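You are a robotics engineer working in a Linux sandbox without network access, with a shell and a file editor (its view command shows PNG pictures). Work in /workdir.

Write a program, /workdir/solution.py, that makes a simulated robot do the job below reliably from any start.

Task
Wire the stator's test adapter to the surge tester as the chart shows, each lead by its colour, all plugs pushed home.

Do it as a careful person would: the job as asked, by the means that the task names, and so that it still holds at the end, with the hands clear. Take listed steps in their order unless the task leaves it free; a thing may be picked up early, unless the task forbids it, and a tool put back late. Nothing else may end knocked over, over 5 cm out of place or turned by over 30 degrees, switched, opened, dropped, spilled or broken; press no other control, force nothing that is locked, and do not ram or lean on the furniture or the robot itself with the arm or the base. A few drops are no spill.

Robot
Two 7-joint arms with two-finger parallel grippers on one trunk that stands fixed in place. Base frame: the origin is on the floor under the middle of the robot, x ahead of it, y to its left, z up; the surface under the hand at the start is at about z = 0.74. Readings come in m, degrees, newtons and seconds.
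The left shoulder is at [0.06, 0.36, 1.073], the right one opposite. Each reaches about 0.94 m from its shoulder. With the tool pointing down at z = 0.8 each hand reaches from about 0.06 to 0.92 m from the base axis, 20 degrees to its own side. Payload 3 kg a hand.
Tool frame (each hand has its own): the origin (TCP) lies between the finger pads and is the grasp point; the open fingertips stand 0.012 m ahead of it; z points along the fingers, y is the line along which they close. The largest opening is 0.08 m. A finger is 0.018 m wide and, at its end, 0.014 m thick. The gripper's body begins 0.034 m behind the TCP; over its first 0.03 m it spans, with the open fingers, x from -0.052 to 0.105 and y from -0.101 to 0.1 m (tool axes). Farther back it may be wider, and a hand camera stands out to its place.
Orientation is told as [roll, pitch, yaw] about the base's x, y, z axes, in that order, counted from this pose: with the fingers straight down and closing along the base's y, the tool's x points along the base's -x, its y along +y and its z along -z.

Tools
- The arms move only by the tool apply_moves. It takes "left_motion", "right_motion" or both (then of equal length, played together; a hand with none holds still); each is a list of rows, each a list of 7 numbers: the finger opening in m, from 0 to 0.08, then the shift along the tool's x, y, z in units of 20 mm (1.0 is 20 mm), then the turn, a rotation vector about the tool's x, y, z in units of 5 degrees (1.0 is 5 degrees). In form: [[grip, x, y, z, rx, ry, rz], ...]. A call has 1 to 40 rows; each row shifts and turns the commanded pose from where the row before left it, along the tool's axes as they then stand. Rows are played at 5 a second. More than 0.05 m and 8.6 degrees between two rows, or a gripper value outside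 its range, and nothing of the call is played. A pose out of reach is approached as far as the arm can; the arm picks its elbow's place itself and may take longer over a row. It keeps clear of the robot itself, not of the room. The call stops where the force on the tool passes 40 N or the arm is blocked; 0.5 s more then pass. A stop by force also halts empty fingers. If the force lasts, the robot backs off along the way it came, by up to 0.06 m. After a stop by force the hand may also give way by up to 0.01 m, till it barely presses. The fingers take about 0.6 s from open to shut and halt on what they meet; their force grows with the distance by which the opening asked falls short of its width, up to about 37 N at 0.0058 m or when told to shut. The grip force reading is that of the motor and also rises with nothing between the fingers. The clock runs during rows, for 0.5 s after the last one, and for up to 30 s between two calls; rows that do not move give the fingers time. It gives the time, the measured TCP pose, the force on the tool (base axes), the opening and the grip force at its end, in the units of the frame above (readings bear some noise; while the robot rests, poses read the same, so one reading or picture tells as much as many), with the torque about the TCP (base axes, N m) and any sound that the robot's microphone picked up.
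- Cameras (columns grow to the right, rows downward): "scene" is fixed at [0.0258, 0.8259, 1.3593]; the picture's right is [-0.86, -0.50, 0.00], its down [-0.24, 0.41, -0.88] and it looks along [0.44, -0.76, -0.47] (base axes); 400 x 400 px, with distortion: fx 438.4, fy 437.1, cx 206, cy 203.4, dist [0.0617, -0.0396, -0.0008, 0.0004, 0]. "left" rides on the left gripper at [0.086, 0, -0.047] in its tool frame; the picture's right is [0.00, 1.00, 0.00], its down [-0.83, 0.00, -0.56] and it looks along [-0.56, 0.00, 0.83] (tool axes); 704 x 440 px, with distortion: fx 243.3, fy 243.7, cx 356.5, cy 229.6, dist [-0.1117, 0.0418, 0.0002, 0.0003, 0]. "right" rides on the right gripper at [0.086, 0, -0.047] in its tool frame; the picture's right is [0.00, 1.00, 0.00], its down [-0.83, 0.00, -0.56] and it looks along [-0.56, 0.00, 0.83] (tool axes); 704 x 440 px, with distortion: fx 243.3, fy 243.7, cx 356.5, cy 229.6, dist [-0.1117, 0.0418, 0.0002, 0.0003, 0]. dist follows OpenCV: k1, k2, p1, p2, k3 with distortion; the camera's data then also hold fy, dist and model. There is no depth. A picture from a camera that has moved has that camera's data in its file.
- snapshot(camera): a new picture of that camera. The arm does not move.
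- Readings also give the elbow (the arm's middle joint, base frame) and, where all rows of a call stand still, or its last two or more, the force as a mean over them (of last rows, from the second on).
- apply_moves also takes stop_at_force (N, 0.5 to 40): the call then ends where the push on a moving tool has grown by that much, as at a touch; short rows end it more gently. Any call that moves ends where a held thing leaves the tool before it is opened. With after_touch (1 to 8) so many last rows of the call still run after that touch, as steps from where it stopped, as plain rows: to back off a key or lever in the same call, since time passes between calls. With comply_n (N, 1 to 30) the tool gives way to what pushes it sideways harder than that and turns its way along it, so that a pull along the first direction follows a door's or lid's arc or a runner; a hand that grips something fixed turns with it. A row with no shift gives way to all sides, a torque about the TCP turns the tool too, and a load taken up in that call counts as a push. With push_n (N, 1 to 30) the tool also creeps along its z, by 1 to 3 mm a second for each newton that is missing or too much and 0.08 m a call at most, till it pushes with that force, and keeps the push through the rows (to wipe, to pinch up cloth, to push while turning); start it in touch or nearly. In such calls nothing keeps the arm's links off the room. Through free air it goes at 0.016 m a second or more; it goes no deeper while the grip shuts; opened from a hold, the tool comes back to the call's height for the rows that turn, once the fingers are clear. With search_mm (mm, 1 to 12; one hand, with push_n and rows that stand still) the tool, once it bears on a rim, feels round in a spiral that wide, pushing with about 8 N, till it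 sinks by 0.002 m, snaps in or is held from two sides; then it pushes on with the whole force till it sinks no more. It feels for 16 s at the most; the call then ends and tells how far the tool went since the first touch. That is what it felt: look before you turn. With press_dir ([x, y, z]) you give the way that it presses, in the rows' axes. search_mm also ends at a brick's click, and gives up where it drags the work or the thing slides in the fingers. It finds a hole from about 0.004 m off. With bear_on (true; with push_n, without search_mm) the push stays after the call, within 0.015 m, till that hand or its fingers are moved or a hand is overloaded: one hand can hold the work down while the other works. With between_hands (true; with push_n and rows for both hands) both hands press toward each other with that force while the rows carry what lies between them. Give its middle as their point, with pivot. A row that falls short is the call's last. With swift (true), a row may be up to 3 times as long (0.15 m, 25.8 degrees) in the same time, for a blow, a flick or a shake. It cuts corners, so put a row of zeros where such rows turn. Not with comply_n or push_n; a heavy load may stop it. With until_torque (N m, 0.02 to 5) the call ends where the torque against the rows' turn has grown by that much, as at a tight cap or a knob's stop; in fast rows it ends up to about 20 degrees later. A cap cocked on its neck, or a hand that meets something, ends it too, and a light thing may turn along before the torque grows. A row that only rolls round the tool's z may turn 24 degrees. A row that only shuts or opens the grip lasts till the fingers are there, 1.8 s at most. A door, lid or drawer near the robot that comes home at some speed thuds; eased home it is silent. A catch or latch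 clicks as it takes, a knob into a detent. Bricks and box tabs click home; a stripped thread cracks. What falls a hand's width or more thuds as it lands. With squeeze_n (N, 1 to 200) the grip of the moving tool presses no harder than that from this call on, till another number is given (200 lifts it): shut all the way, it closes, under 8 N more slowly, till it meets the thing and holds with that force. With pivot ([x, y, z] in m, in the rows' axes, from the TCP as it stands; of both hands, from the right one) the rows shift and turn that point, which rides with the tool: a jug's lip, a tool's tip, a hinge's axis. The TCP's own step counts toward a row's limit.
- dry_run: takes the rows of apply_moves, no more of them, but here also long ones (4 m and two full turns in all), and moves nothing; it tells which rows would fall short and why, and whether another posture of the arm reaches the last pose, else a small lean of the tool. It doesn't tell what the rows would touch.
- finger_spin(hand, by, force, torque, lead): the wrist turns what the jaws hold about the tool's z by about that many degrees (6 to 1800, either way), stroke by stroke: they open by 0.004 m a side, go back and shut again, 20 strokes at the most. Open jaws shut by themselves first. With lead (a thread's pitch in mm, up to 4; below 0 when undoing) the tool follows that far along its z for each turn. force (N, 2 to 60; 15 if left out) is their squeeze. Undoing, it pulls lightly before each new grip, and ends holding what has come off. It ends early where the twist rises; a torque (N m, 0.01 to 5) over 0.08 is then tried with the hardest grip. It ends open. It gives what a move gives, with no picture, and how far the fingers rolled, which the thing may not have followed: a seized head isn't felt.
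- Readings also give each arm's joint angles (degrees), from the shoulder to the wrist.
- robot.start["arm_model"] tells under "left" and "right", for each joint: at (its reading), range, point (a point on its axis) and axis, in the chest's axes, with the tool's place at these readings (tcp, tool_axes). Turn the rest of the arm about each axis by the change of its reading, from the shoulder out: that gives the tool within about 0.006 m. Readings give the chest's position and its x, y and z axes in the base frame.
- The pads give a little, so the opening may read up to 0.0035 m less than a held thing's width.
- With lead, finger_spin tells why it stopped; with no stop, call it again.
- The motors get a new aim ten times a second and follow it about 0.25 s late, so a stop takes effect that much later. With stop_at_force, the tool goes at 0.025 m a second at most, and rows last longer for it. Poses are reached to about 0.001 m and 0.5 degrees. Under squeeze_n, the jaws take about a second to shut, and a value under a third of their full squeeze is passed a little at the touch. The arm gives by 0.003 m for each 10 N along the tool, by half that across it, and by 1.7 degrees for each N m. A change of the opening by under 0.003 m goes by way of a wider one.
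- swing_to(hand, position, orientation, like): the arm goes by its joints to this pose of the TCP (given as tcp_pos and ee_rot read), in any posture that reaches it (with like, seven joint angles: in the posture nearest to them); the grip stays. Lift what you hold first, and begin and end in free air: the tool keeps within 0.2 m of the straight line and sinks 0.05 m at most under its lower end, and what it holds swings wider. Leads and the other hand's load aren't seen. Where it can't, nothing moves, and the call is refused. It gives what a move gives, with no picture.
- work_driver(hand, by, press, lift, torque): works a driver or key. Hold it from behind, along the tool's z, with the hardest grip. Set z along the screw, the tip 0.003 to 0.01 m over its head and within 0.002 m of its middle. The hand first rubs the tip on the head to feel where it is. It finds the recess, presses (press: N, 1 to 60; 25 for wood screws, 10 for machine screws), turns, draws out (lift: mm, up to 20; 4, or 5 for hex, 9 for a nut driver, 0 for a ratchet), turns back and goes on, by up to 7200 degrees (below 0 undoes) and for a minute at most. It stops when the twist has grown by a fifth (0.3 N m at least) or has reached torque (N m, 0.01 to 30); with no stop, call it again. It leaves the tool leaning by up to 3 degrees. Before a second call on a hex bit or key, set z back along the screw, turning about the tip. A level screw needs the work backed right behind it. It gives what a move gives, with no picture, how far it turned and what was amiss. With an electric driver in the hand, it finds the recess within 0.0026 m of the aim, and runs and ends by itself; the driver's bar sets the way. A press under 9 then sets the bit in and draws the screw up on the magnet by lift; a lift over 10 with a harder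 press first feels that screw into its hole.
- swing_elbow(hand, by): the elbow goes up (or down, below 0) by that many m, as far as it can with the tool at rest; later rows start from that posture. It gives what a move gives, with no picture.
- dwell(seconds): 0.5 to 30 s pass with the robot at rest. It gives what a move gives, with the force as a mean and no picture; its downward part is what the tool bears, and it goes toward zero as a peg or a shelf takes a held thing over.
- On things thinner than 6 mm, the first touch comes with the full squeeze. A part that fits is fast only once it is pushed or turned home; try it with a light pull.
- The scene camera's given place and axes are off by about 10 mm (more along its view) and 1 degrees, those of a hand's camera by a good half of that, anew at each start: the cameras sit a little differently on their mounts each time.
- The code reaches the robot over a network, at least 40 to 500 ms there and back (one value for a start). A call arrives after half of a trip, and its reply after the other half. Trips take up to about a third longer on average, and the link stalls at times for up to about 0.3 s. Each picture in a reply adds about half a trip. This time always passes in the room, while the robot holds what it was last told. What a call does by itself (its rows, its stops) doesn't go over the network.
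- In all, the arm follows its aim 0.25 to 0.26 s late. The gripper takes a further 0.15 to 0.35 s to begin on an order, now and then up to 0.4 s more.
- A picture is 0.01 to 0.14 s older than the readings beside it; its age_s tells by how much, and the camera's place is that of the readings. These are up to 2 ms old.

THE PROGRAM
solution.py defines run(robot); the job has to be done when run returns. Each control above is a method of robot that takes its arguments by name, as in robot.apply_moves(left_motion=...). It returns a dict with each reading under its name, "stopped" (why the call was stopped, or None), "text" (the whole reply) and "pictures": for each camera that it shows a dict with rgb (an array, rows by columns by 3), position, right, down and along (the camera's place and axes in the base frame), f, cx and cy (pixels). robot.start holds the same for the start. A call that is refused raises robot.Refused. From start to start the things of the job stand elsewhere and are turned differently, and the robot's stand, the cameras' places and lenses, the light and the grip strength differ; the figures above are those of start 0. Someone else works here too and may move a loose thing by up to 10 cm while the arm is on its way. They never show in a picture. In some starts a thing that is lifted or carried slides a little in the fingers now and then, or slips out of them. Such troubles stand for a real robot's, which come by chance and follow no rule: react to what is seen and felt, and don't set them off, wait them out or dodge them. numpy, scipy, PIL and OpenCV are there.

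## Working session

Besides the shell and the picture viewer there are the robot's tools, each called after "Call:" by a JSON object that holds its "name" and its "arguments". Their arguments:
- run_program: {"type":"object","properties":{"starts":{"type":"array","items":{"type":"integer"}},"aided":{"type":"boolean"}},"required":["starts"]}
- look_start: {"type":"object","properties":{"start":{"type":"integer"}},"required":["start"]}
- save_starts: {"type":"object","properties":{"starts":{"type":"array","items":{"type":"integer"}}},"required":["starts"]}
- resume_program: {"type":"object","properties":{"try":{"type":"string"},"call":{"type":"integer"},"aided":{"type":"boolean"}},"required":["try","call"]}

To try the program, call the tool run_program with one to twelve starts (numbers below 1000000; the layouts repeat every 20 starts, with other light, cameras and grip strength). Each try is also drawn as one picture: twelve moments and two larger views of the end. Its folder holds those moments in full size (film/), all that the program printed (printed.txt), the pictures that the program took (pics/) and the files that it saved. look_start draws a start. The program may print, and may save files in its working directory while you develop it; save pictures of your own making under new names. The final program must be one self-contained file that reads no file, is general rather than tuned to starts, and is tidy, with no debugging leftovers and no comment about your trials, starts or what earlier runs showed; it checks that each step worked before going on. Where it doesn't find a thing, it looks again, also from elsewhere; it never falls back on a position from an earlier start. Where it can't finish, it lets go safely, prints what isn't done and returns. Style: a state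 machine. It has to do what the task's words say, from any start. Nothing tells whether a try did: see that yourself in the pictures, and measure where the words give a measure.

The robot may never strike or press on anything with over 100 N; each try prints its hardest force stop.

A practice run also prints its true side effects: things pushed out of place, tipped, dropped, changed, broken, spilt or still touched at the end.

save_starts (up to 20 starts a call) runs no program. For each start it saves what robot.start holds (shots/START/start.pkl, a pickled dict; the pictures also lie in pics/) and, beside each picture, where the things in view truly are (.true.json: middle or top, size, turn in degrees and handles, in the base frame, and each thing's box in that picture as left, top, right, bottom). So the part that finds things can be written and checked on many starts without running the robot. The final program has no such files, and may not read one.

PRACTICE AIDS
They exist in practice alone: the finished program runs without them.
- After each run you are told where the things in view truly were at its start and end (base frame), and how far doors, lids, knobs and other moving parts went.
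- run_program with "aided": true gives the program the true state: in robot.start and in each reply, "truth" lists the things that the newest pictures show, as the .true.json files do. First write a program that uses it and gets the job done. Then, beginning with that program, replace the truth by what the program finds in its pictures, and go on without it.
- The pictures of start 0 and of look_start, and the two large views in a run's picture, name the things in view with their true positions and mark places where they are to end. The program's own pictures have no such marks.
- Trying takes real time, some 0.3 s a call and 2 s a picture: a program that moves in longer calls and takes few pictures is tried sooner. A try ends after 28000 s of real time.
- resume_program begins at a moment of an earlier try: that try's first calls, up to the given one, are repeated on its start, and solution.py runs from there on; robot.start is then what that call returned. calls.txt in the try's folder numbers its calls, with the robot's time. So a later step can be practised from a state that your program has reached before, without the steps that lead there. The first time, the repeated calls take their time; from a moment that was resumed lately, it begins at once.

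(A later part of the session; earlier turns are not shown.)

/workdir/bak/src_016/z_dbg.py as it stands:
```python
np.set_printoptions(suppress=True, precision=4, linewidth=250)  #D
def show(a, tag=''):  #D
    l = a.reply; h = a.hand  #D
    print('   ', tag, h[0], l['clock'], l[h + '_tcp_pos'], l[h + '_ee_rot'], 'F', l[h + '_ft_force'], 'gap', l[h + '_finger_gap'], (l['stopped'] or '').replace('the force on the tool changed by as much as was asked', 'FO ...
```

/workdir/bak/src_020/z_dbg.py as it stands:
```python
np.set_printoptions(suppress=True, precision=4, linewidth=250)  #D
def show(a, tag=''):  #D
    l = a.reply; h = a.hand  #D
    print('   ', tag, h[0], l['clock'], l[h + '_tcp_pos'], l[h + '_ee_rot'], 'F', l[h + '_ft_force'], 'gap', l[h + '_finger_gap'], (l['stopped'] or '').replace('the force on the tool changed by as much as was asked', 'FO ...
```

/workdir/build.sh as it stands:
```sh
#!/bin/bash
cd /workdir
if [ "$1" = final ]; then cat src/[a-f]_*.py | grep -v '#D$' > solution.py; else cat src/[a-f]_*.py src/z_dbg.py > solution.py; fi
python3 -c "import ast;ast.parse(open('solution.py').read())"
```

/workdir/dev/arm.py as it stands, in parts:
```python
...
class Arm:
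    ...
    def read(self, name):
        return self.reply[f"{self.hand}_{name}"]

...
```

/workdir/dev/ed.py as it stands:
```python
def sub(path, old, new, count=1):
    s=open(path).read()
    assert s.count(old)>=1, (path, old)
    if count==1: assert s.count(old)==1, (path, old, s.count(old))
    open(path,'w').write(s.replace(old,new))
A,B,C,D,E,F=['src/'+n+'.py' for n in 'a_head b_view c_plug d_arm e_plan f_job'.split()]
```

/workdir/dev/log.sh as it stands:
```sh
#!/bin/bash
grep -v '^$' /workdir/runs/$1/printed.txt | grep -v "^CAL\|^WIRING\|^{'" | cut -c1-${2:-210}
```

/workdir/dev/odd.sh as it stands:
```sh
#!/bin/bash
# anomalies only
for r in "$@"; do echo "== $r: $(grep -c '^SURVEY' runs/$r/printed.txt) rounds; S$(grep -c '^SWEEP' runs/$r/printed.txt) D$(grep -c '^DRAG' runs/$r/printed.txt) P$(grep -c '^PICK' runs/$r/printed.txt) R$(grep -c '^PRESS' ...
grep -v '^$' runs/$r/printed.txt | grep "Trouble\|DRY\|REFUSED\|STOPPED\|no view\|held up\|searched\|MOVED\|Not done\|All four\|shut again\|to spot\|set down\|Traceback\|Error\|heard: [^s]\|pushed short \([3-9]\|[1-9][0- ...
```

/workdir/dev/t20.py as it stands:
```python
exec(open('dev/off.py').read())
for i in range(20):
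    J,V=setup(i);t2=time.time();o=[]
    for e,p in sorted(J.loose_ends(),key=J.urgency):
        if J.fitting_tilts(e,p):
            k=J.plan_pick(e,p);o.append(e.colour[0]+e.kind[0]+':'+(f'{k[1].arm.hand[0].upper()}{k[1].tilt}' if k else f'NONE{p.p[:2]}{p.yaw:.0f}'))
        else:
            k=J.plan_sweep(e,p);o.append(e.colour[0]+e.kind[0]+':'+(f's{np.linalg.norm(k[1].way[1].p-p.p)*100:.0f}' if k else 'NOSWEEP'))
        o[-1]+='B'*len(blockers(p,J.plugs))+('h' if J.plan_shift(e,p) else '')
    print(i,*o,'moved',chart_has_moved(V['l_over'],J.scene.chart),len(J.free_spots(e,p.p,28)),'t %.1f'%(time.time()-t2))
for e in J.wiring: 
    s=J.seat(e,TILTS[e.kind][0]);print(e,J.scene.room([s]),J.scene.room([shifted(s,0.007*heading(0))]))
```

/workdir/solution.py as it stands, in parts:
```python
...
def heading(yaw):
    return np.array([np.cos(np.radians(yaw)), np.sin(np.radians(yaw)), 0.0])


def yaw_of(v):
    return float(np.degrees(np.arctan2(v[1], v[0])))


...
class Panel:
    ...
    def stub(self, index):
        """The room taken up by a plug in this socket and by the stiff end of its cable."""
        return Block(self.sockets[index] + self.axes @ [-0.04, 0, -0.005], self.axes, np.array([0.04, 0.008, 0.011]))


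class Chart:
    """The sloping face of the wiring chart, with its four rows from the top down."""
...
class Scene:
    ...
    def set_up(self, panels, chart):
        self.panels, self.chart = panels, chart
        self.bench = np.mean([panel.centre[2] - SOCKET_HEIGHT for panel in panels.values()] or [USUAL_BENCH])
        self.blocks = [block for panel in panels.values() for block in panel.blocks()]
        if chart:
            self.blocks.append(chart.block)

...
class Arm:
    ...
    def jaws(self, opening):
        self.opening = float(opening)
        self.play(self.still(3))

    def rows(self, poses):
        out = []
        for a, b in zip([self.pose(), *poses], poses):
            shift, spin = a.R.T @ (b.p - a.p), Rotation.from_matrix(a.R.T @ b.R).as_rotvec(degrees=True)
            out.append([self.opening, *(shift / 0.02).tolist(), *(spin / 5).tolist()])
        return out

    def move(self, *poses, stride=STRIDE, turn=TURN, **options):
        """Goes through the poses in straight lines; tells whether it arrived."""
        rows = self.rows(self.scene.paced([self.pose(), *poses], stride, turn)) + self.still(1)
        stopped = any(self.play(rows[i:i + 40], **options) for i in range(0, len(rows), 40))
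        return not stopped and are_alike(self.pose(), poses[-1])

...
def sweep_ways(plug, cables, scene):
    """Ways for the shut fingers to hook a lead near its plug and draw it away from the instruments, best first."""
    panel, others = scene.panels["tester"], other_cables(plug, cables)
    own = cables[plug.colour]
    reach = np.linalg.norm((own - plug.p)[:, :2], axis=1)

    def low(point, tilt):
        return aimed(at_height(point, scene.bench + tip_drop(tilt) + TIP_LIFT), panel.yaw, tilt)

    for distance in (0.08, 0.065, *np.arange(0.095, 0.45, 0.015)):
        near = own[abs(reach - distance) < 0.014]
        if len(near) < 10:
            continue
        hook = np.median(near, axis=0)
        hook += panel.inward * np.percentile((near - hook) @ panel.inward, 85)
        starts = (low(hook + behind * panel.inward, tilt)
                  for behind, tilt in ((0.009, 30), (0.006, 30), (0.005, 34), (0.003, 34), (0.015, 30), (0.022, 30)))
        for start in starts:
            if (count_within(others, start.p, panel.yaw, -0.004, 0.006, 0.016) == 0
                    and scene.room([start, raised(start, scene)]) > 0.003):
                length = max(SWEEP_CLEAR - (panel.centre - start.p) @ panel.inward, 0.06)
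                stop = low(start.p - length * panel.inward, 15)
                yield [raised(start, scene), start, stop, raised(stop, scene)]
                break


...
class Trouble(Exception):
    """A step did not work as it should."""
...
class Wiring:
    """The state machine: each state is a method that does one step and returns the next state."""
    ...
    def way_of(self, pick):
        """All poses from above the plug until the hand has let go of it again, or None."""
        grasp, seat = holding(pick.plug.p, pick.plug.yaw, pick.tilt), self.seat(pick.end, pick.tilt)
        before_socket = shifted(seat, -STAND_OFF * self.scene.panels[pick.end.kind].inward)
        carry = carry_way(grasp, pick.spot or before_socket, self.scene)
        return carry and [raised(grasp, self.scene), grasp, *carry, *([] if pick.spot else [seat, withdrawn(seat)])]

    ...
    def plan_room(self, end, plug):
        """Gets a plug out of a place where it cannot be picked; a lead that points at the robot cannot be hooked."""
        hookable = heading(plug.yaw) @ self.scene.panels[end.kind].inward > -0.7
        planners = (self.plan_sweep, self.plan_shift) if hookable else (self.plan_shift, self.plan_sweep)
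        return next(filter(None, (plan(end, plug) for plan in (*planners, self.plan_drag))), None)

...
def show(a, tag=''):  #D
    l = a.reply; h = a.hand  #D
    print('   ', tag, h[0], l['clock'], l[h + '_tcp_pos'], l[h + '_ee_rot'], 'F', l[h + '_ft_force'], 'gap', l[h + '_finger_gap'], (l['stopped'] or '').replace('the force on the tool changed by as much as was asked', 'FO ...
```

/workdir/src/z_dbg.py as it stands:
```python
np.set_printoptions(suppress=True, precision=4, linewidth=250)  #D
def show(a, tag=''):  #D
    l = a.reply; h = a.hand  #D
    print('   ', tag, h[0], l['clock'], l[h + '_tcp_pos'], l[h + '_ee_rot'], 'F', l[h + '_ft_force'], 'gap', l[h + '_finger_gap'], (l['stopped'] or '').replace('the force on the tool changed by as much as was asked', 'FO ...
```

```bash
cd /workdir; sed -i 's/\\|All four//; s/\\|heard: \[^s\]/\\|heard: [^s]\\|^PICK.*\\[/' dev/odd.sh; W=170 dev/odd.sh $(cd runs; ls -d 021_*); grep -c "All four" runs/021_*/printed.txt | grep -v ":1"
```

```text
== 021_start44: 13 rounds; S4 D1 P8 R0 via1
    pushed short 5.7 l 392.1 [0.5509, -0.0349, 0.8034] [0.1, -27.8, -0.1] F [-1.2, 0.2, 0.5] gap 0.0115 row 17: FORCE ['heard: snap']
== 021_start45: 16 rounds; S6 D0 P9 R1 via2
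    REFUSED left [ 15. -16.  15. 141.  10.  63.  23.] [ 87.  24. -27. 109. -26.  39.  82.] it found no way there; nothing moved
    REFUSED left [ 15. -16.  15. 141.  10.  63.  23.] [ 89.  24. -29. 109. -25.  39.  81.] it found no way there; nothing moved
    REFUSED left [ 15. -16.  15. 141.  10.  63.  23.] [ 93.  25. -34. 109. -21.  38.  79.] it found no way there; nothing moved
    REFUSED left [ 15. -16.  15. 141.  10.  63.  23.] [ 98.  27. -39. 109. -17.  37.  76.] it found no way there; nothing moved
    REFUSED left [ 15. -16.  15. 141.  10.  63.  23.] [101.  28. -43. 109. -14.  37.  74.] it found no way there; nothing moved
    REFUSED left [ 15. -16.  15. 141.  10.  63.  23.] [104.  29. -46. 109. -11.  36.  72.] it found no way there; nothing moved
    REFUSED left [ 15. -16.  15. 141.  10.  63.  23.] [109.  32. -51. 110.  -5.  36.  68.] it found no way there; nothing moved
    pushed short 14.2 r 317.4 [0.542, 0.0231, 0.8038] [0.0, -27.8, -0.2] F [-2.3, 0.9, -0.1] gap 0.0121 row 13: FORCE 
    searched short 0.2 r 323.5 [0.556, 0.0204, 0.8027] [-0.4, -26.5, -0.5] F [-1.0, 0.1, -1.1] gap 0.0121 row 5: it sank and bears again, or is held from two sides ['the 
    DRY right [   8.   27.   28.  119.  128.  -29. -105.] 1 right hand would fall short: row 1 (row 1: joint 5, 6 at its end (1 is at the shoulder); short by 0.014 m and 
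    DRY right [   8.   27.   28.  119.  128.  -29. -105.] 2 right hand would fall short: row 2 (row 2: joint 5, 6 at its end (1 is at the shoulder); short by 0.038 m and 
    pushed short 15.1 l 430.6 [0.5416, -0.2205, 0.8001] [0.0, -20.0, -0.1] F [-1.7, 0.1, 0.1] gap 0.0122 row 11: FORCE 
    searched short 1.2 l 436.1 [0.5555, -0.2202, 0.7981] [0.3, -18.3, 0.5] F [-0.8, -0.7, -1.1] gap 0.0122 row 5: it sank and bears again, or is held from two sides ['the
    pushed short 13.9 r 484.6 [0.5423, 0.0663, 0.8003] [0.1, -27.9, -0.2] F [-2.2, 0.7, 0.9] gap 0.0123 row 14: FORCE 
    searched short 5.7 r 490.8 [0.5505, 0.0659, 0.7982] [-0.2, -26.7, -0.8] F [-0.2, 0.2, -1.6] gap 0.0123 row 5: it sank and bears again, or is held from two sides ['the
    pushed short 5.2 r 492.9 [0.551, 0.0662, 0.7982] [-0.2, -26.7, -0.8] F [1.0, -0.4, 0.5] gap 0.0123 row 6: FORCE 
PICK right green adapter 14 [ 0.3589 -0.4164  0.7557]
    set down r 711.4 [0.3598, -0.4166, 0.7568] [0.0, -13.6, -78.6] F [0.1, 0.4, -0.3] gap 0.0121  
== 021_start46: 11 rounds; S3 D0 P8 R0 via0
== 021_start47: 8 rounds; S0 D0 P8 R0 via1
== 021_start48: 12 rounds; S4 D0 P8 R0 via3
== 021_start50: 14 rounds; S6 D0 P8 R0 via2
== 021_start52: 12 rounds; S3 D0 P9 R0 via3
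PICK right green adapter 14 [ 0.3594 -0.4165  0.7553]
    set down r 607.0 [0.3592, -0.4168, 0.7558] [0.1, -14.0, -78.7] F [-0.1, -0.3, 0.9] gap 0.0125  
== 021_start53: 10 rounds; S2 D0 P8 R0 via0
== 021_start54: 12 rounds; S3 D1 P8 R0 via1
== 021_start55: 15 rounds; S5 D2 P8 R0 via2
== 021_start59: 13 rounds; S3 D1 P9 R0 via1
PICK right green adapter 14 [ 0.3592 -0.4179  0.7556]
    set down r 672.4 [0.3578, -0.4167, 0.7558] [0.0, -14.1, -78.6] F [0.0, -0.2, 0.8] gap 0.0124  
== 021_start62: 10 rounds; S1 D0 P9 R0 via0
   no view left [ 0.5943 -0.3893  0.9151]
PICK right yellow tester 0 [ 0.4595 -0.1522  0.7542]
    set down r 218.2 [0.459, -0.1516, 0.7571] [0.3, 0.2, 78.5] F [0.4, 0.4, 0.2] gap 0.0122 row 12: FORCE 
```

```bash
cd /workdir && grep -il "slip\|left the\|no longer" runs/*/printed.txt runs/*/calls.txt | head; grep -ih "slip\|left the\|no longer\|thud" runs/0[01]*/printed.txt runs/02*/printed.txt | cut -c1-220 | head -10; ls runs/021_start45; head -5 runs/021_start45/calls.txt | cut -c1-200; dev/log.sh 021_start45 175 | grep -v "^    [a-z][at]:\|REFUSED\|^SURVEY\|via" | sed -n '8,40p' | sed 's/stopped in row/row/'
```

```text
calls.txt
film
film.png
pics
printed.txt
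solution.py
1 2.0 s apply_moves
2 4.4 s apply_moves
3 4.7 s dry_run
4 8.5 s apply_moves
5 8.8 s dry_run
    pushed short -1.7 l 214.0 [0.5583, -0.2645, 0.7982] [-0.1, -19.5, -0.2] F [-10.8, -0.2, -1.0] gap 0.0122  ['heard: snap']
    OUT adapter b 0.0
SWEEP left yellow adapter [ 0.457  -0.22    0.7568] [ 0.397  -0.2199  0.7558]
SWEEP left yellow adapter [ 0.415  -0.21    0.7568] [ 0.355  -0.2099  0.7558]
PICK right blue tester 28 
    close b(0.403 0.266 85 0.01)
    shut r 301.8 [0.399, 0.2368, 0.7589] [0.0, -28.1, 84.9] F [1.0, 0.3, -0.2] gap 0.0122  
    carried r 312.7 [0.5316, 0.0197, 0.8022] [-0.1, -27.8, 0.1] F [0.3, 0.4, 0.6] gap 0.0121  
    pushed short 14.2 r 317.4 [0.542, 0.0231, 0.8038] [0.0, -27.8, -0.2] F [-2.3, 0.9, -0.1] gap 0.0121 row 13 (right hand): FORCE 
    searched short 0.2 r 323.5 [0.556, 0.0204, 0.8027] [-0.4, -26.5, -0.5] F [-1.0, 0.1, -1.1] gap 0.0121 row 5 (right hand): it sank and bears again, or is held fr
    OUT tester b -0.7
PICK right red adapter 20 
    close r(0.425 -0.434 -57 0.01)
    shut r 359.2 [0.4106, -0.4105, 0.7558] [0.0, -19.8, -57.5] F [0.3, -0.3, 0.1] gap 0.0121  
    carried r 367.8 [0.5329, -0.1744, 0.7983] [-0.4, -20.1, 0.1] F [0.0, -0.6, -0.4] gap 0.0121  
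    pushed short 0.7 r 376.5 [0.5562, -0.1743, 0.7993] [-0.4, -19.8, 0.2] F [-0.9, 0.2, 0.1] gap 0.0121 row 21 (right hand): FORCE ['heard: snap']
    DRY right [   8.   27.   28.  119.  128.  -29. -105.] 1 right hand would fall short: row 1 (row 1: joint 5, 6 at its end (1 is at the shoulder); short by 0.014 m and 1.0 d
    DRY right [   8.   27.   28.  119.  128.  -29. -105.] 2 right hand would fall short: row 2 (row 2: joint 5, 6 at its end (1 is at the shoulder); short by 0.038 m and 1.0 d
    OUT adapter r -0.1
PICK left yellow adapter 20 
    close y(0.376 -0.293 -87 0.01)
    shut l 414.5 [0.3753, -0.2646, 0.7549] [0.3, -20.0, -87.2] F [0.7, 0.1, -0.9] gap 0.0122  
    carried l 425.2 [0.5318, -0.2189, 0.7976] [0.1, -19.9, -0.2] F [0.7, 0.4, 0.0] gap 0.0122  
    pushed short 15.1 l 430.6 [0.5416, -0.2205, 0.8001] [0.0, -20.0, -0.1] F [-1.7, 0.1, 0.1] gap 0.0122 row 11 (left hand): FORCE 
    searched short 1.2 l 436.1 [0.5555, -0.2202, 0.7981] [0.3, -18.3, 0.5] F [-0.8, -0.7, -1.1] gap 0.0122 row 5 (left hand): it sank and bears again, or is held fr
    OUT adapter y 0.2
PICK right yellow tester 28 
    close y(0.458 0.287 76 0.01)
    shut r 469.9 [0.4515, 0.2595, 0.7572] [0.0, -27.9, 75.6] F [0.4, 0.9, 1.0] gap 0.0123  
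    carried r 479.7 [0.5312, 0.0665, 0.8003] [-0.1, -27.9, -0.1] F [0.5, 0.1, 0.1] gap 0.0123  
    pushed short 13.9 r 484.6 [0.5423, 0.0663, 0.8003] [0.1, -27.9, -0.2] F [-2.2, 0.7, 0.9] gap 0.0123 row 14 (right hand): FORCE 
    searched short 5.7 r 490.8 [0.5505, 0.0659, 0.7982] [-0.2, -26.7, -0.8] F [-0.2, 0.2, -1.6] gap 0.0123 row 5 (right hand): it sank and bears again, or is held f
    pushed short 5.2 r 492.9 [0.551, 0.0662, 0.7982] [-0.2, -26.7, -0.8] F [1.0, -0.4, 0.5] gap 0.0123 row 6 (right hand): FORCE 
```

```bash
cd /workdir && python3 - <<'EOF'
exec(open('dev/ed.py').read())
sub(A,'''self.axes @ [-0.04, 0, -0.005], self.axes, np.array([0.04, 0.008, 0.011]))''','''self.axes @ [-0.028, 0, -0.002], self.axes, np.array([0.028, 0.008, 0.009]))''')
sub(E,'''        hook = np.median(near, axis=0)
        hook += panel.inward * np.percentile((near - hook) @ panel.inward, 85)
''','''        hook = near[np.argmin(np.linalg.norm(near - np.median(near, axis=0), axis=1))]
        piece = own[np.linalg.norm(own - hook, axis=1) < 0.014]
        if np.ptp(piece @ panel.right) < 0.019:         # the lead runs along the sweep here
            continue
        hook = piece.mean(axis=0) + panel.inward * np.percentile((piece - piece.mean(axis=0)) @ panel.inward, 85)
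''')
sub(F,'''a lead that points at the robot cannot be hooked."""
        hookable = heading(plug.yaw) @ self.scene.panels[end.kind].inward > -0.7
''','''a lead is best hooked where it runs across."""
        hookable = abs(heading(plug.yaw) @ self.scene.panels[end.kind].inward) < 0.8
''')
EOF
cat > dev/inject.py <<'EOF'

_carry = Wiring.carry
def carry(self):
    if not hasattr(self, 'n'):
        self.n = 0; rng = np.random.default_rng(int(abs(self.left.mount).sum() * 1e7))
        self.drops = dict(zip(rng.choice(np.arange(1, 11), 3, replace=False).tolist(), rng.choice([2, 3, 4, 5], 3, p=[.15, .35, .25, .25]).tolist()))
        print('INJECT', self.drops)
    self.n += 1
    k = self.drops.get(self.n)
    if k is None or self.task.spot: return _carry(self)
    arm, way = self.task.arm, self.way_of(self.task)
    arm.move(*way[2:k + 1], stride=0.015, turn=5)
    arm.jaws(0.03); arm.jaws(0)
    show(arm, 'INJECTED DROP %d' % k)
    raise Trouble('injected slip')
Wiring.carry = carry
EOF
./build.sh && OMP_NUM_THREADS=1 python3 dev/t20.py | cut -c1-100 | head -20 | grep -o "[a-z][at]:\(s[0-9]*\|NOSWEEP\)" | tr '\n' ' '; cat dev/inject.py >> solution.py
```

```text
ya:s8 ra:s8 rt:s24 ra:s21 yt:s8 bt:s8 ya:s8 rt:s8 rt:s8 ra:s8 ya:s8 yt:s8 rt:s8 ra:s8 ba:s8 rt:s8 ra:s8 ya:s8 ra:s8 rt:s8 ra:s8 ra:s8 rt:s9 rt:s8 ra:s8 rt:s21 yt:s8 ya:s8 rt:s8 ya:s8 rt:s8 ra:s8 rt:s8 rt:s20 ra:s8 yt:s8 rt:s8 rt:s10 rt:s23 ra:s8 yt:s8 rt:s8 ga:s8 rt:s8 ra:s23 ya:s8 
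```

Call:
{"name": "run_program", "arguments": {"starts": [56,57,58,60,61,63]}}

```text
start 56: the program ran to its end; ended at 780 s after 422 calls; force stops 0; side effects: none; picture: runs/022_start56/film.png
truly, at the start (base frame, m): red test lead middle [0.54, -0.064, 0.743]; red plug middle [0.572, 0.237, 0.746], turned -173.0 degrees; red plug middle [0.504, -0.363, 0.746], turned -130.0 degrees; yellow test lead middle [0.443, 0.058, 0.743]; yellow plug middle [0.447, 0.36, 0.746], turned -162.0 degrees; yellow plug middle [0.433, -0.244, 0.746], turned -116.0 degrees; blue test lead middle [0.385, -0.076, 0.743]; blue plug middle [0.341, 0.223, 0.746], turned -31.0 degrees; blue plug middle [0.423, -0.376, 0.746], turned -135.0 degrees; green test lead middle [0.289, 0.123, 0.742]; green plug middle [0.274, 0.48, 0.746], turned -127.0 degrees; green plug middle [0.298, -0.234, 0.746], turned -154.0 degrees; wiring chart middle [0.646, 0.498, 0.873], turned -74.0 degrees
truly, at the end (base frame, m): red test lead middle [0.428, 0.059, 0.757]; red plug middle [0.572, 0.21, 0.79], turned 14.0 degrees; red plug middle [0.572, -0.075, 0.79], turned 160.0 degrees; yellow test lead middle [0.426, 0.031, 0.759]; yellow plug middle [0.571, 0.165, 0.79], turned 41.0 degrees; yellow plug middle [0.572, -0.12, 0.79], turned -21.0 degrees; blue test lead middle [0.426, -0.026, 0.761]; blue plug middle [0.572, 0.12, 0.79], turned 76.0 degrees; blue plug middle [0.572, -0.165, 0.79], turned 142.0 degrees; green test lead middle [0.439, -0.004, 0.758]; green plug middle [0.572, 0.255, 0.79], turned -8.0 degrees; green plug middle [0.572, -0.255, 0.79], turned 157.0 degrees; wiring chart middle [0.646, 0.498, 0.873], turned -74.0 degrees

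start 57: the program ran to its end; ended at 835 s after 429 calls; force stops 0; side effects: none; picture: runs/022_start57/film.png
truly, at the start (base frame, m): red test lead middle [0.653, -0.189, 0.743]; red plug middle [0.669, 0.112, 0.746], turned -170.0 degrees; red plug middle [0.632, -0.491, 0.746], turned -127.0 degrees; yellow test lead middle [0.603, -0.267, 0.743]; yellow plug middle [0.62, 0.035, 0.746], turned -165.0 degrees; yellow plug middle [0.579, -0.568, 0.746], turned -119.0 degrees; blue test lead middle [0.478, -0.191, 0.743]; blue plug middle [0.467, 0.099, 0.746], turned -67.0 degrees; blue plug middle [0.483, -0.476, 0.746], turned -37.0 degrees; green test lead middle [0.475, -0.245, 0.744]; green plug middle [0.42, 0.104, 0.746], turned -94.0 degrees; green plug middle [0.533, -0.593, 0.746], turned -170.0 degrees
truly, at the end (base frame, m): red test lead middle [0.546, -0.176, 0.759]; red plug middle [0.672, 0.01, 0.79], turned -19.0 degrees; red plug middle [0.672, -0.275, 0.79], turned -71.0 degrees; yellow test lead middle [0.528, -0.188, 0.757]; yellow plug middle [0.672, -0.035, 0.79], turned -50.0 degrees; yellow plug middle [0.672, -0.32, 0.79], turned -138.0 degrees; blue test lead middle [0.533, -0.194, 0.761]; blue plug middle [0.672, -0.08, 0.79], turned 90.0 degrees; blue plug middle [0.672, -0.365, 0.79], turned 127.0 degrees; green test lead middle [0.549, -0.213, 0.765]; green plug middle [0.672, 0.055, 0.79], turned 4.0 degrees; green plug middle [0.672, -0.455, 0.79], turned -63.0 degrees

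start 58: the program ran to its end; ended at 916 s after 520 calls; force stops 0; side effects: none; picture: runs/022_start58/film.png
truly, at the start (base frame, m): red test lead middle [0.566, -0.117, 0.743]; red plug middle [0.563, 0.185, 0.746], turned 159.0 degrees; red plug middle [0.562, -0.419, 0.746], turned -173.0 degrees; yellow test lead middle [0.494, -0.12, 0.745]; yellow plug middle [0.428, 0.171, 0.747], turned -68.0 degrees; yellow plug middle [0.527, -0.42, 0.746], turned -18.0 degrees; blue test lead middle [0.459, 0.014, 0.743]; blue plug middle [0.488, 0.311, 0.746], turned -170.0 degrees; blue plug middle [0.425, -0.284, 0.746], turned -154.0 degrees; green test lead middle [0.487, 0.028, 0.742]; green plug middle [0.416, 0.376, 0.746], turned -82.0 degrees; green plug middle [0.548, -0.321, 0.746], turned -111.0 degrees; wiring chart middle [0.703, 0.462, 0.873], turned -74.0 degrees
truly, at the end (base frame, m): red test lead middle [0.488, -0.018, 0.759]; red plug middle [0.622, 0.16, 0.79], turned -59.0 degrees; red plug middle [0.622, -0.125, 0.79], turned 78.0 degrees; yellow test lead middle [0.475, -0.033, 0.76]; yellow plug middle [0.622, 0.115, 0.79], turned 27.0 degrees; yellow plug middle [0.622, -0.17, 0.79], turned 127.0 degrees; blue test lead middle [0.477, -0.057, 0.761]; blue plug middle [0.622, 0.07, 0.79], turned -35.0 degrees; blue plug middle [0.622, -0.215, 0.79], turned 97.0 degrees; green test lead middle [0.485, -0.049, 0.759]; green plug middle [0.622, 0.205, 0.79], turned -49.0 degrees; green plug middle [0.622, -0.305, 0.79], turned 132.0 degrees

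start 60: the program ran to its end; ended at 705 s after 353 calls; force stops 0; side effects: none; picture: runs/022_start60/film.png
truly, at the start (base frame, m): red test lead middle [0.443, -0.015, 0.742]; red plug middle [0.412, 0.285, 0.746], turned 58.0 degrees; red plug middle [0.496, -0.313, 0.746], turned 99.0 degrees; yellow test lead middle [0.488, -0.087, 0.743]; yellow plug middle [0.423, 0.208, 0.746], turned 157.0 degrees; yellow plug middle [0.547, -0.383, 0.746], turned -103.0 degrees; blue test lead middle [0.347, -0.075, 0.743]; blue plug middle [0.326, 0.227, 0.746], turned -36.0 degrees; blue plug middle [0.362, -0.376, 0.746], turned -139.0 degrees; green test lead middle [0.433, -0.217, 0.742]; green plug middle [0.375, 0.135, 0.746], turned -116.0 degrees; green plug middle [0.486, -0.57, 0.746], turned -146.0 degrees; wiring chart middle [0.616, 0.378, 0.873], turned -86.0 degrees
truly, at the end (base frame, m): red test lead middle [0.431, -0.039, 0.759]; red plug middle [0.572, 0.11, 0.79], turned -26.0 degrees; red plug middle [0.572, -0.175, 0.79], turned -124.0 degrees; yellow test lead middle [0.425, -0.075, 0.759]; yellow plug middle [0.572, 0.065, 0.79], turned -72.0 degrees; yellow plug middle [0.572, -0.22, 0.79], turned -126.0 degrees; blue test lead middle [0.427, -0.108, 0.763]; blue plug middle [0.572, 0.02, 0.79], turned -89.0 degrees; blue plug middle [0.572, -0.265, 0.79], turned -129.0 degrees; green test lead middle [0.444, -0.109, 0.756]; green plug middle [0.572, 0.155, 0.79], turned 69.0 degrees; green plug middle [0.572, -0.355, 0.79], turned 94.0 degrees

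start 61: the program ran to its end; ended at 1166 s after 570 calls; force stops 0; side effects: none; picture: runs/022_start61/film.png
truly, at the start (base frame, m): red test lead middle [0.62, -0.121, 0.743]; red plug middle [0.623, 0.183, 0.746], turned 101.0 degrees; red plug middle [0.661, -0.42, 0.746], turned 151.0 degrees; yellow test lead middle [0.537, 0.011, 0.743]; yellow plug middle [0.531, 0.314, 0.746], turned 119.0 degrees; yellow plug middle [0.575, -0.289, 0.746], turned 88.0 degrees; blue test lead middle [0.547, -0.098, 0.743]; blue plug middle [0.544, 0.204, 0.746], turned -43.0 degrees; blue plug middle [0.545, -0.4, 0.746], turned -143.0 degrees; green test lead middle [0.473, -0.009, 0.742]; green plug middle [0.498, 0.347, 0.746], turned -133.0 degrees; green plug middle [0.443, -0.365, 0.746], turned -160.0 degrees; wiring chart middle [0.786, 0.416, 0.873], turned -93.0 degrees
truly, at the end (base frame, m): red test lead middle [0.486, -0.013, 0.76]; red plug middle [0.622, 0.16, 0.79], turned 35.0 degrees; red plug middle [0.622, -0.125, 0.79], turned 96.0 degrees; yellow test lead middle [0.472, -0.023, 0.76]; yellow plug middle [0.622, 0.115, 0.79], turned 18.0 degrees; yellow plug middle [0.622, -0.17, 0.79], turned 169.0 degrees; blue test lead middle [0.475, -0.072, 0.761]; blue plug middle [0.622, 0.07, 0.79], turned -62.0 degrees; blue plug middle [0.622, -0.215, 0.79], turned 122.0 degrees; green test lead middle [0.486, -0.046, 0.759]; green plug middle [0.622, 0.205, 0.79], turned -79.0 degrees; green plug middle [0.622, -0.305, 0.79], turned -93.0 degrees

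start 63: the program ran to its end; ended at 965 s after 486 calls; force stops 0; side effects: none; picture: runs/022_start63/film.png
truly, at the start (base frame, m): red test lead middle [0.58, -0.095, 0.743]; red plug middle [0.542, 0.205, 0.746], turned -160.0 degrees; red plug middle [0.613, -0.395, 0.746], turned -116.0 degrees; yellow test lead middle [0.512, -0.086, 0.743]; yellow plug middle [0.423, 0.189, 0.746], turned -124.0 degrees; yellow plug middle [0.562, -0.38, 0.746], turned -105.0 degrees; blue test lead middle [0.397, -0.043, 0.743]; blue plug middle [0.398, 0.259, 0.746], turned -17.0 degrees; blue plug middle [0.391, -0.345, 0.746], turned -166.0 degrees; green test lead middle [0.481, -0.045, 0.743]; green plug middle [0.437, 0.309, 0.746], turned 34.0 degrees; green plug middle [0.508, -0.401, 0.746], turned 146.0 degrees; wiring chart middle [0.694, 0.42, 0.873], turned -73.0 degrees
truly, at the end (base frame, m): red test lead middle [0.487, -0.016, 0.759]; red plug middle [0.622, 0.16, 0.79], turned 7.0 degrees; red plug middle [0.622, -0.125, 0.79], turned -50.0 degrees; yellow test lead middle [0.476, -0.036, 0.76]; yellow plug middle [0.622, 0.115, 0.79], turned -82.0 degrees; yellow plug middle [0.622, -0.17, 0.79], turned 106.0 degrees; blue test lead middle [0.478, -0.059, 0.762]; blue plug middle [0.622, 0.07, 0.79], turned 70.0 degrees; blue plug middle [0.622, -0.215, 0.79], turned -147.0 degrees; green test lead middle [0.486, -0.048, 0.761]; green plug middle [0.622, 0.205, 0.79], turned 78.0 degrees; green plug middle [0.622, -0.305, 0.79], turned -161.0 degrees
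```

```bash
cd /workdir; W=150 dev/odd.sh $(cd runs; ls -d 022_*) | grep -v "injected slip\|DRY\|REFUSED"; grep -c "All four" runs/022_*/printed.txt | grep -v ":1"; grep -h "^INJECT" runs/022_*/printed.txt
```

```text
== 022_start56: 18 rounds; S7 D0 P11 R0 via1
    held up r 456.8 [0.3954, 0.1309, 0.7577] [-0.3, -16.7, 0.0] F [-0.9, 0.3, 2.6] gap 0.0 row 13: FORCE 
    held up l 587.4 [0.319, -0.0253, 0.758] [0.1, -18.8, 0.1] F [3.6, 0.2, 4.0] gap 0.0 row 13: FORCE 
   no view right [0.5482 0.2955 0.9311]
== 022_start57: 19 rounds; S7 D0 P11 R1 via0
   no view left [ 0.5864 -0.3845  0.9041]
    held up r 120.5 [0.589, 0.0272, 0.7554] [-0.2, -24.5, -0.1] F [-0.2, -0.4, -0.1] gap 0.0002 row 8: FORCE 
    pushed short 3.0 r 323.8 [0.6543, -0.3648, 0.7984] [-0.3, -19.9, -0.1] F [-0.4, 0.4, 0.4] gap 0.0122 row 21: FORCE ['heard: snap']
    pushed short 10.5 r 482.1 [0.6458, -0.0779, 0.798] [-0.1, -27.4, -0.1] F [-2.0, -0.3, 1.0] gap 0.012 row 14: FORCE 
    searched short 3.2 r 487.1 [0.6531, -0.0795, 0.8] [-0.2, -28.0, -0.2] F [-0.6, 0.6, -1.1] gap 0.012 row 5: it sank and bears again, or is held fro
    pushed short 5.7 r 569.0 [0.6522, -0.2749, 0.8008] [0.0, -20.0, -0.3] F [-0.5, -0.3, -1.5] gap 0.0117 row 15: FORCE ['heard: snap']
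== 022_start58: 24 rounds; S7 D5 P11 R1 via4
    pushed short 11.6 r 149.7 [0.5955, 0.1173, 0.8031] [-0.2, -27.7, -0.2] F [-2.4, -0.3, 0.1] gap 0.0117 row 11: FORCE 
    searched short 1.8 r 155.5 [0.6053, 0.1159, 0.8013] [-0.4, -27.0, -0.7] F [0.3, -0.1, -0.2] gap 0.0117 row 5: it sank and bears again, or is held 
    held up r 242.7 [0.5167, -0.3401, 0.7547] [0.2, -20.5, -0.3] F [0.1, -0.3, 0.2] gap 0.0001 row 13: FORCE 
    pushed short 12.9 r 525.2 [0.5942, -0.1675, 0.8018] [-0.2, -20.0, -0.1] F [-3.2, 0.6, 0.8] gap 0.0118 row 12: FORCE 
    searched short -1.2 r 531.7 [0.6083, -0.1695, 0.8032] [-1.2, -18.0, 0.0] F [-0.2, -1.5, -0.2] gap 0.0118 row 5: it sank and bears again, or is hel
    pushed short 12.4 r 666.5 [0.5947, -0.1245, 0.7985] [0.3, -20.2, -0.1] F [-2.0, -1.2, 3.1] gap 0.012 row 15: FORCE 
    searched short -0.0 r 673.2 [0.6071, -0.1247, 0.7997] [0.3, -19.5, 0.0] F [-0.4, 0.4, 0.3] gap 0.012 row 5: it sank and bears again, or is held fr
   no view right [0.5988 0.2454 0.9306]
== 022_start60: 14 rounds; S3 D0 P11 R0 via0
    pushed short 12.5 r 476.8 [0.5444, 0.068, 0.8024] [-0.3, -27.8, -0.3] F [-2.5, 0.0, -0.2] gap 0.0121 row 13: FORCE 
    searched short -1.4 r 481.6 [0.5583, 0.0661, 0.8036] [-1.0, -27.3, -0.5] F [-2.7, 0.0, -0.3] gap 0.0121 row 5: it sank and bears again, or is held
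== 022_start61: 28 rounds; S12 D5 P11 R0 via3
== 022_start63: 22 rounds; S5 D6 P11 R0 via4
    pushed short 13.8 r 182.6 [0.5927, 0.1161, 0.8001] [-0.2, -27.9, 0.1] F [0.2, -0.9, -0.6] gap 0.012 row 13: FORCE 
    searched short 0.5 r 188.2 [0.606, 0.1151, 0.8001] [-1.4, -27.3, 0.5] F [-0.4, -0.7, -1.7] gap 0.012 row 5: it sank and bears again, or is held fr
   no view right [0.5982 0.2456 0.9308]
INJECT {8: 3, 5: 5, 4: 4}
INJECT {9: 5, 10: 4, 4: 4}
INJECT {6: 2, 10: 5, 8: 5}
INJECT {5: 3, 8: 2, 2: 4}
INJECT {9: 4, 2: 4, 6: 5}
INJECT {6: 3, 5: 3, 9: 3}
```

```bash
cd /workdir && cat > dev/inject2.py <<'EOF'

def _plan(self):
    if not hasattr(self, 'inj'):
        rng = np.random.default_rng(int(abs(self.left.mount).sum() * 1e7))
        a, b, c = rng.choice(np.arange(1, 9), 3, replace=False).tolist()
        self.inj = dict(miss=a, miss2=c, moved=b, chart=int(rng.integers(2, 6)), blind=int(rng.integers(3, 8))); self.cnt = Counter()
        print('INJECT', self.inj)
    return self.inj
_insert, _approach, _survey, _take_in = Wiring.insert, Wiring.approach, Wiring.survey, Wiring.take_in
def insert(self):
    p = _plan(self); self.cnt['i'] += 1
    if self.cnt['i'] in (p['miss'], p['miss2']):
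        print('INJECTED MISS'); g = self.grip_high; self.grip_high += 0.014
        try: return _insert(self)
        finally: self.grip_high = g
    return _insert(self)
def approach(self):
    p = _plan(self); self.cnt['a'] += 1
    if self.cnt['a'] == p['moved']:
        print('INJECTED MOVE'); self.task = self.task._replace(plug=self.task.plug._replace(p=self.task.plug.p + [-0.03, 0.0, 0]))
    return _approach(self)
def survey(self):
    p = _plan(self)
    if self.rounds == p['chart']:
        c = self.scene.chart; print('INJECTED CHART')
        self.scene.set_up(self.scene.panels, Chart(c.rows[0] - 0.202 * c.slope + [0.05, 0.03, 0], yaw_of(c.right) + 90, c.colours))
    return _survey(self)
def take_in(self, views):
    _take_in(self, views)
    if self.rounds == _plan(self)['blind']: print('INJECTED BLIND'); self.plugs = []
Wiring.insert, Wiring.approach, Wiring.survey, Wiring.take_in = insert, approach, survey, take_in
EOF
./build.sh; cat dev/inject2.py >> solution.py; sed -i 's/grep "Trouble/grep "INJECTED\\|Trouble/' dev/odd.sh
```

```text
(no output)
```

Call:
{"name": "run_program", "arguments": {"starts": [64,67,70,76]}}

```text
start 64: the program ran to its end; ended at 1298 s after 621 calls; force stops 0; side effects: none; picture: runs/023_start64/film.png
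truly, at the start (base frame, m): red test lead middle [0.501, -0.253, 0.743]; red plug middle [0.471, 0.047, 0.746], turned -32.0 degrees; red plug middle [0.524, -0.551, 0.746], turned -13.0 degrees; yellow test lead middle [0.509, -0.304, 0.743]; yellow plug middle [0.526, -0.003, 0.746], turned 135.0 degrees; yellow plug middle [0.487, -0.605, 0.746], turned -147.0 degrees; blue test lead middle [0.425, -0.228, 0.743]; blue plug middle [0.371, 0.071, 0.746], turned 171.0 degrees; blue plug middle [0.479, -0.525, 0.746], turned 171.0 degrees; green test lead middle [0.412, -0.229, 0.742]; green plug middle [0.439, 0.124, 0.746], turned -79.0 degrees; green plug middle [0.375, -0.583, 0.746], turned -139.0 degrees
truly, at the end (base frame, m): red test lead middle [0.531, -0.191, 0.77]; red plug middle [0.572, 0.01, 0.79], turned 37.0 degrees; red plug middle [0.572, -0.275, 0.79], turned -91.0 degrees; yellow test lead middle [0.491, -0.237, 0.765]; yellow plug middle [0.572, -0.035, 0.79], turned -12.0 degrees; yellow plug middle [0.572, -0.32, 0.79], turned -169.0 degrees; blue test lead middle [0.44, -0.251, 0.76]; blue plug middle [0.572, -0.08, 0.79], turned 78.0 degrees; blue plug middle [0.572, -0.365, 0.79], turned -105.0 degrees; green test lead middle [0.44, -0.205, 0.757]; green plug middle [0.572, 0.055, 0.79], turned -25.0 degrees; green plug middle [0.572, -0.455, 0.79], turned 98.0 degrees

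start 67: the program ran to its end; ended at 903 s after 452 calls; force stops 0; side effects: none; picture: runs/023_start67/film.png
truly, at the start (base frame, m): red test lead middle [0.499, -0.063, 0.743]; red plug middle [0.467, 0.237, 0.746], turned -147.0 degrees; red plug middle [0.527, -0.364, 0.746], turned -108.0 degrees; yellow test lead middle [0.444, -0.155, 0.744]; yellow plug middle [0.441, 0.146, 0.746], turned -1.0 degrees; yellow plug middle [0.462, -0.455, 0.746], turned -157.0 degrees; blue test lead middle [0.471, -0.219, 0.743]; blue plug middle [0.404, 0.072, 0.746], turned -41.0 degrees; blue plug middle [0.538, -0.511, 0.746], turned 16.0 degrees; green test lead middle [0.363, -0.186, 0.742]; green plug middle [0.373, 0.171, 0.746], turned -131.0 degrees; green plug middle [0.348, -0.543, 0.746], turned -158.0 degrees
truly, at the end (base frame, m): red test lead middle [0.478, -0.098, 0.758]; red plug middle [0.622, 0.06, 0.79], turned -46.0 degrees; red plug middle [0.622, -0.225, 0.79], turned -133.0 degrees; yellow test lead middle [0.476, -0.122, 0.759]; yellow plug middle [0.622, 0.015, 0.79], turned 75.0 degrees; yellow plug middle [0.622, -0.27, 0.79], turned 116.0 degrees; blue test lead middle [0.484, -0.149, 0.758]; blue plug middle [0.622, -0.03, 0.79], turned -79.0 degrees; blue plug middle [0.622, -0.315, 0.79], turned -115.0 degrees; green test lead middle [0.486, -0.151, 0.762]; green plug middle [0.622, 0.105, 0.79], turned 4.0 degrees; green plug middle [0.622, -0.405, 0.79], turned 139.0 degrees

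start 70: the program ran to its end; ended at 1163 s after 672 calls; force stops 0; side effects: none; picture: runs/023_start70/film.png
truly, at the start (base frame, m): red test lead middle [0.642, -0.149, 0.743]; red plug middle [0.673, 0.149, 0.746], turned 178.0 degrees; red plug middle [0.611, -0.446, 0.746], turned -86.0 degrees; yellow test lead middle [0.606, -0.006, 0.743]; yellow plug middle [0.571, 0.29, 0.746], turned -66.0 degrees; yellow plug middle [0.631, -0.3, 0.747], turned -91.0 degrees; blue test lead middle [0.505, -0.198, 0.743]; blue plug middle [0.434, 0.096, 0.746], turned -49.0 degrees; blue plug middle [0.547, -0.499, 0.746], turned 111.0 degrees; green test lead middle [0.483, -0.137, 0.742]; green plug middle [0.465, 0.218, 0.746], turned -111.0 degrees; green plug middle [0.502, -0.492, 0.746], turned 171.0 degrees
truly, at the end (base frame, m): red test lead middle [0.537, -0.066, 0.758]; red plug middle [0.672, 0.11, 0.79], turned -31.0 degrees; red plug middle [0.672, -0.175, 0.789], turned 170.0 degrees; yellow test lead middle [0.53, -0.091, 0.757]; yellow plug middle [0.672, 0.065, 0.79], turned 43.0 degrees; yellow plug middle [0.672, -0.22, 0.79], turned 165.0 degrees; blue test lead middle [0.53, -0.113, 0.761]; blue plug middle [0.672, 0.02, 0.79], turned 83.0 degrees; blue plug middle [0.672, -0.265, 0.79], turned 125.0 degrees; green test lead middle [0.538, -0.093, 0.759]; green plug middle [0.672, 0.155, 0.79], turned -52.0 degrees; green plug middle [0.672, -0.355, 0.79], turned 158.0 degrees

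start 76: the program ran to its end; ended at 988 s after 468 calls; force stops 0; side effects: none; picture: runs/023_start76/film.png
truly, at the start (base frame, m): red test lead middle [0.54, -0.064, 0.743]; red plug middle [0.572, 0.237, 0.746], turned -173.0 degrees; red plug middle [0.504, -0.363, 0.746], turned -130.0 degrees; yellow test lead middle [0.443, 0.058, 0.743]; yellow plug middle [0.447, 0.36, 0.746], turned -162.0 degrees; yellow plug middle [0.433, -0.244, 0.746], turned -116.0 degrees; blue test lead middle [0.385, -0.076, 0.743]; blue plug middle [0.341, 0.223, 0.746], turned -31.0 degrees; blue plug middle [0.423, -0.376, 0.746], turned -135.0 degrees; green test lead middle [0.289, 0.123, 0.742]; green plug middle [0.274, 0.48, 0.746], turned -127.0 degrees; green plug middle [0.298, -0.234, 0.746], turned -154.0 degrees; wiring chart middle [0.646, 0.498, 0.873], turned -74.0 degrees
truly, at the end (base frame, m): red test lead middle [0.428, 0.051, 0.759]; red plug middle [0.572, 0.21, 0.79], turned -38.0 degrees; red plug middle [0.572, -0.075, 0.79], turned 148.0 degrees; yellow test lead middle [0.426, 0.03, 0.758]; yellow plug middle [0.572, 0.165, 0.79], turned -56.0 degrees; yellow plug middle [0.572, -0.12, 0.79], turned 132.0 degrees; blue test lead middle [0.425, -0.021, 0.761]; blue plug middle [0.572, 0.12, 0.79], turned -12.0 degrees; blue plug middle [0.572, -0.165, 0.79], turned 128.0 degrees; green test lead middle [0.436, -0.003, 0.763]; green plug middle [0.572, 0.255, 0.79], turned 89.0 degrees; green plug middle [0.572, -0.255, 0.79], turned 104.0 degrees; wiring chart middle [0.646, 0.498, 0.873], turned -74.0 degrees
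```

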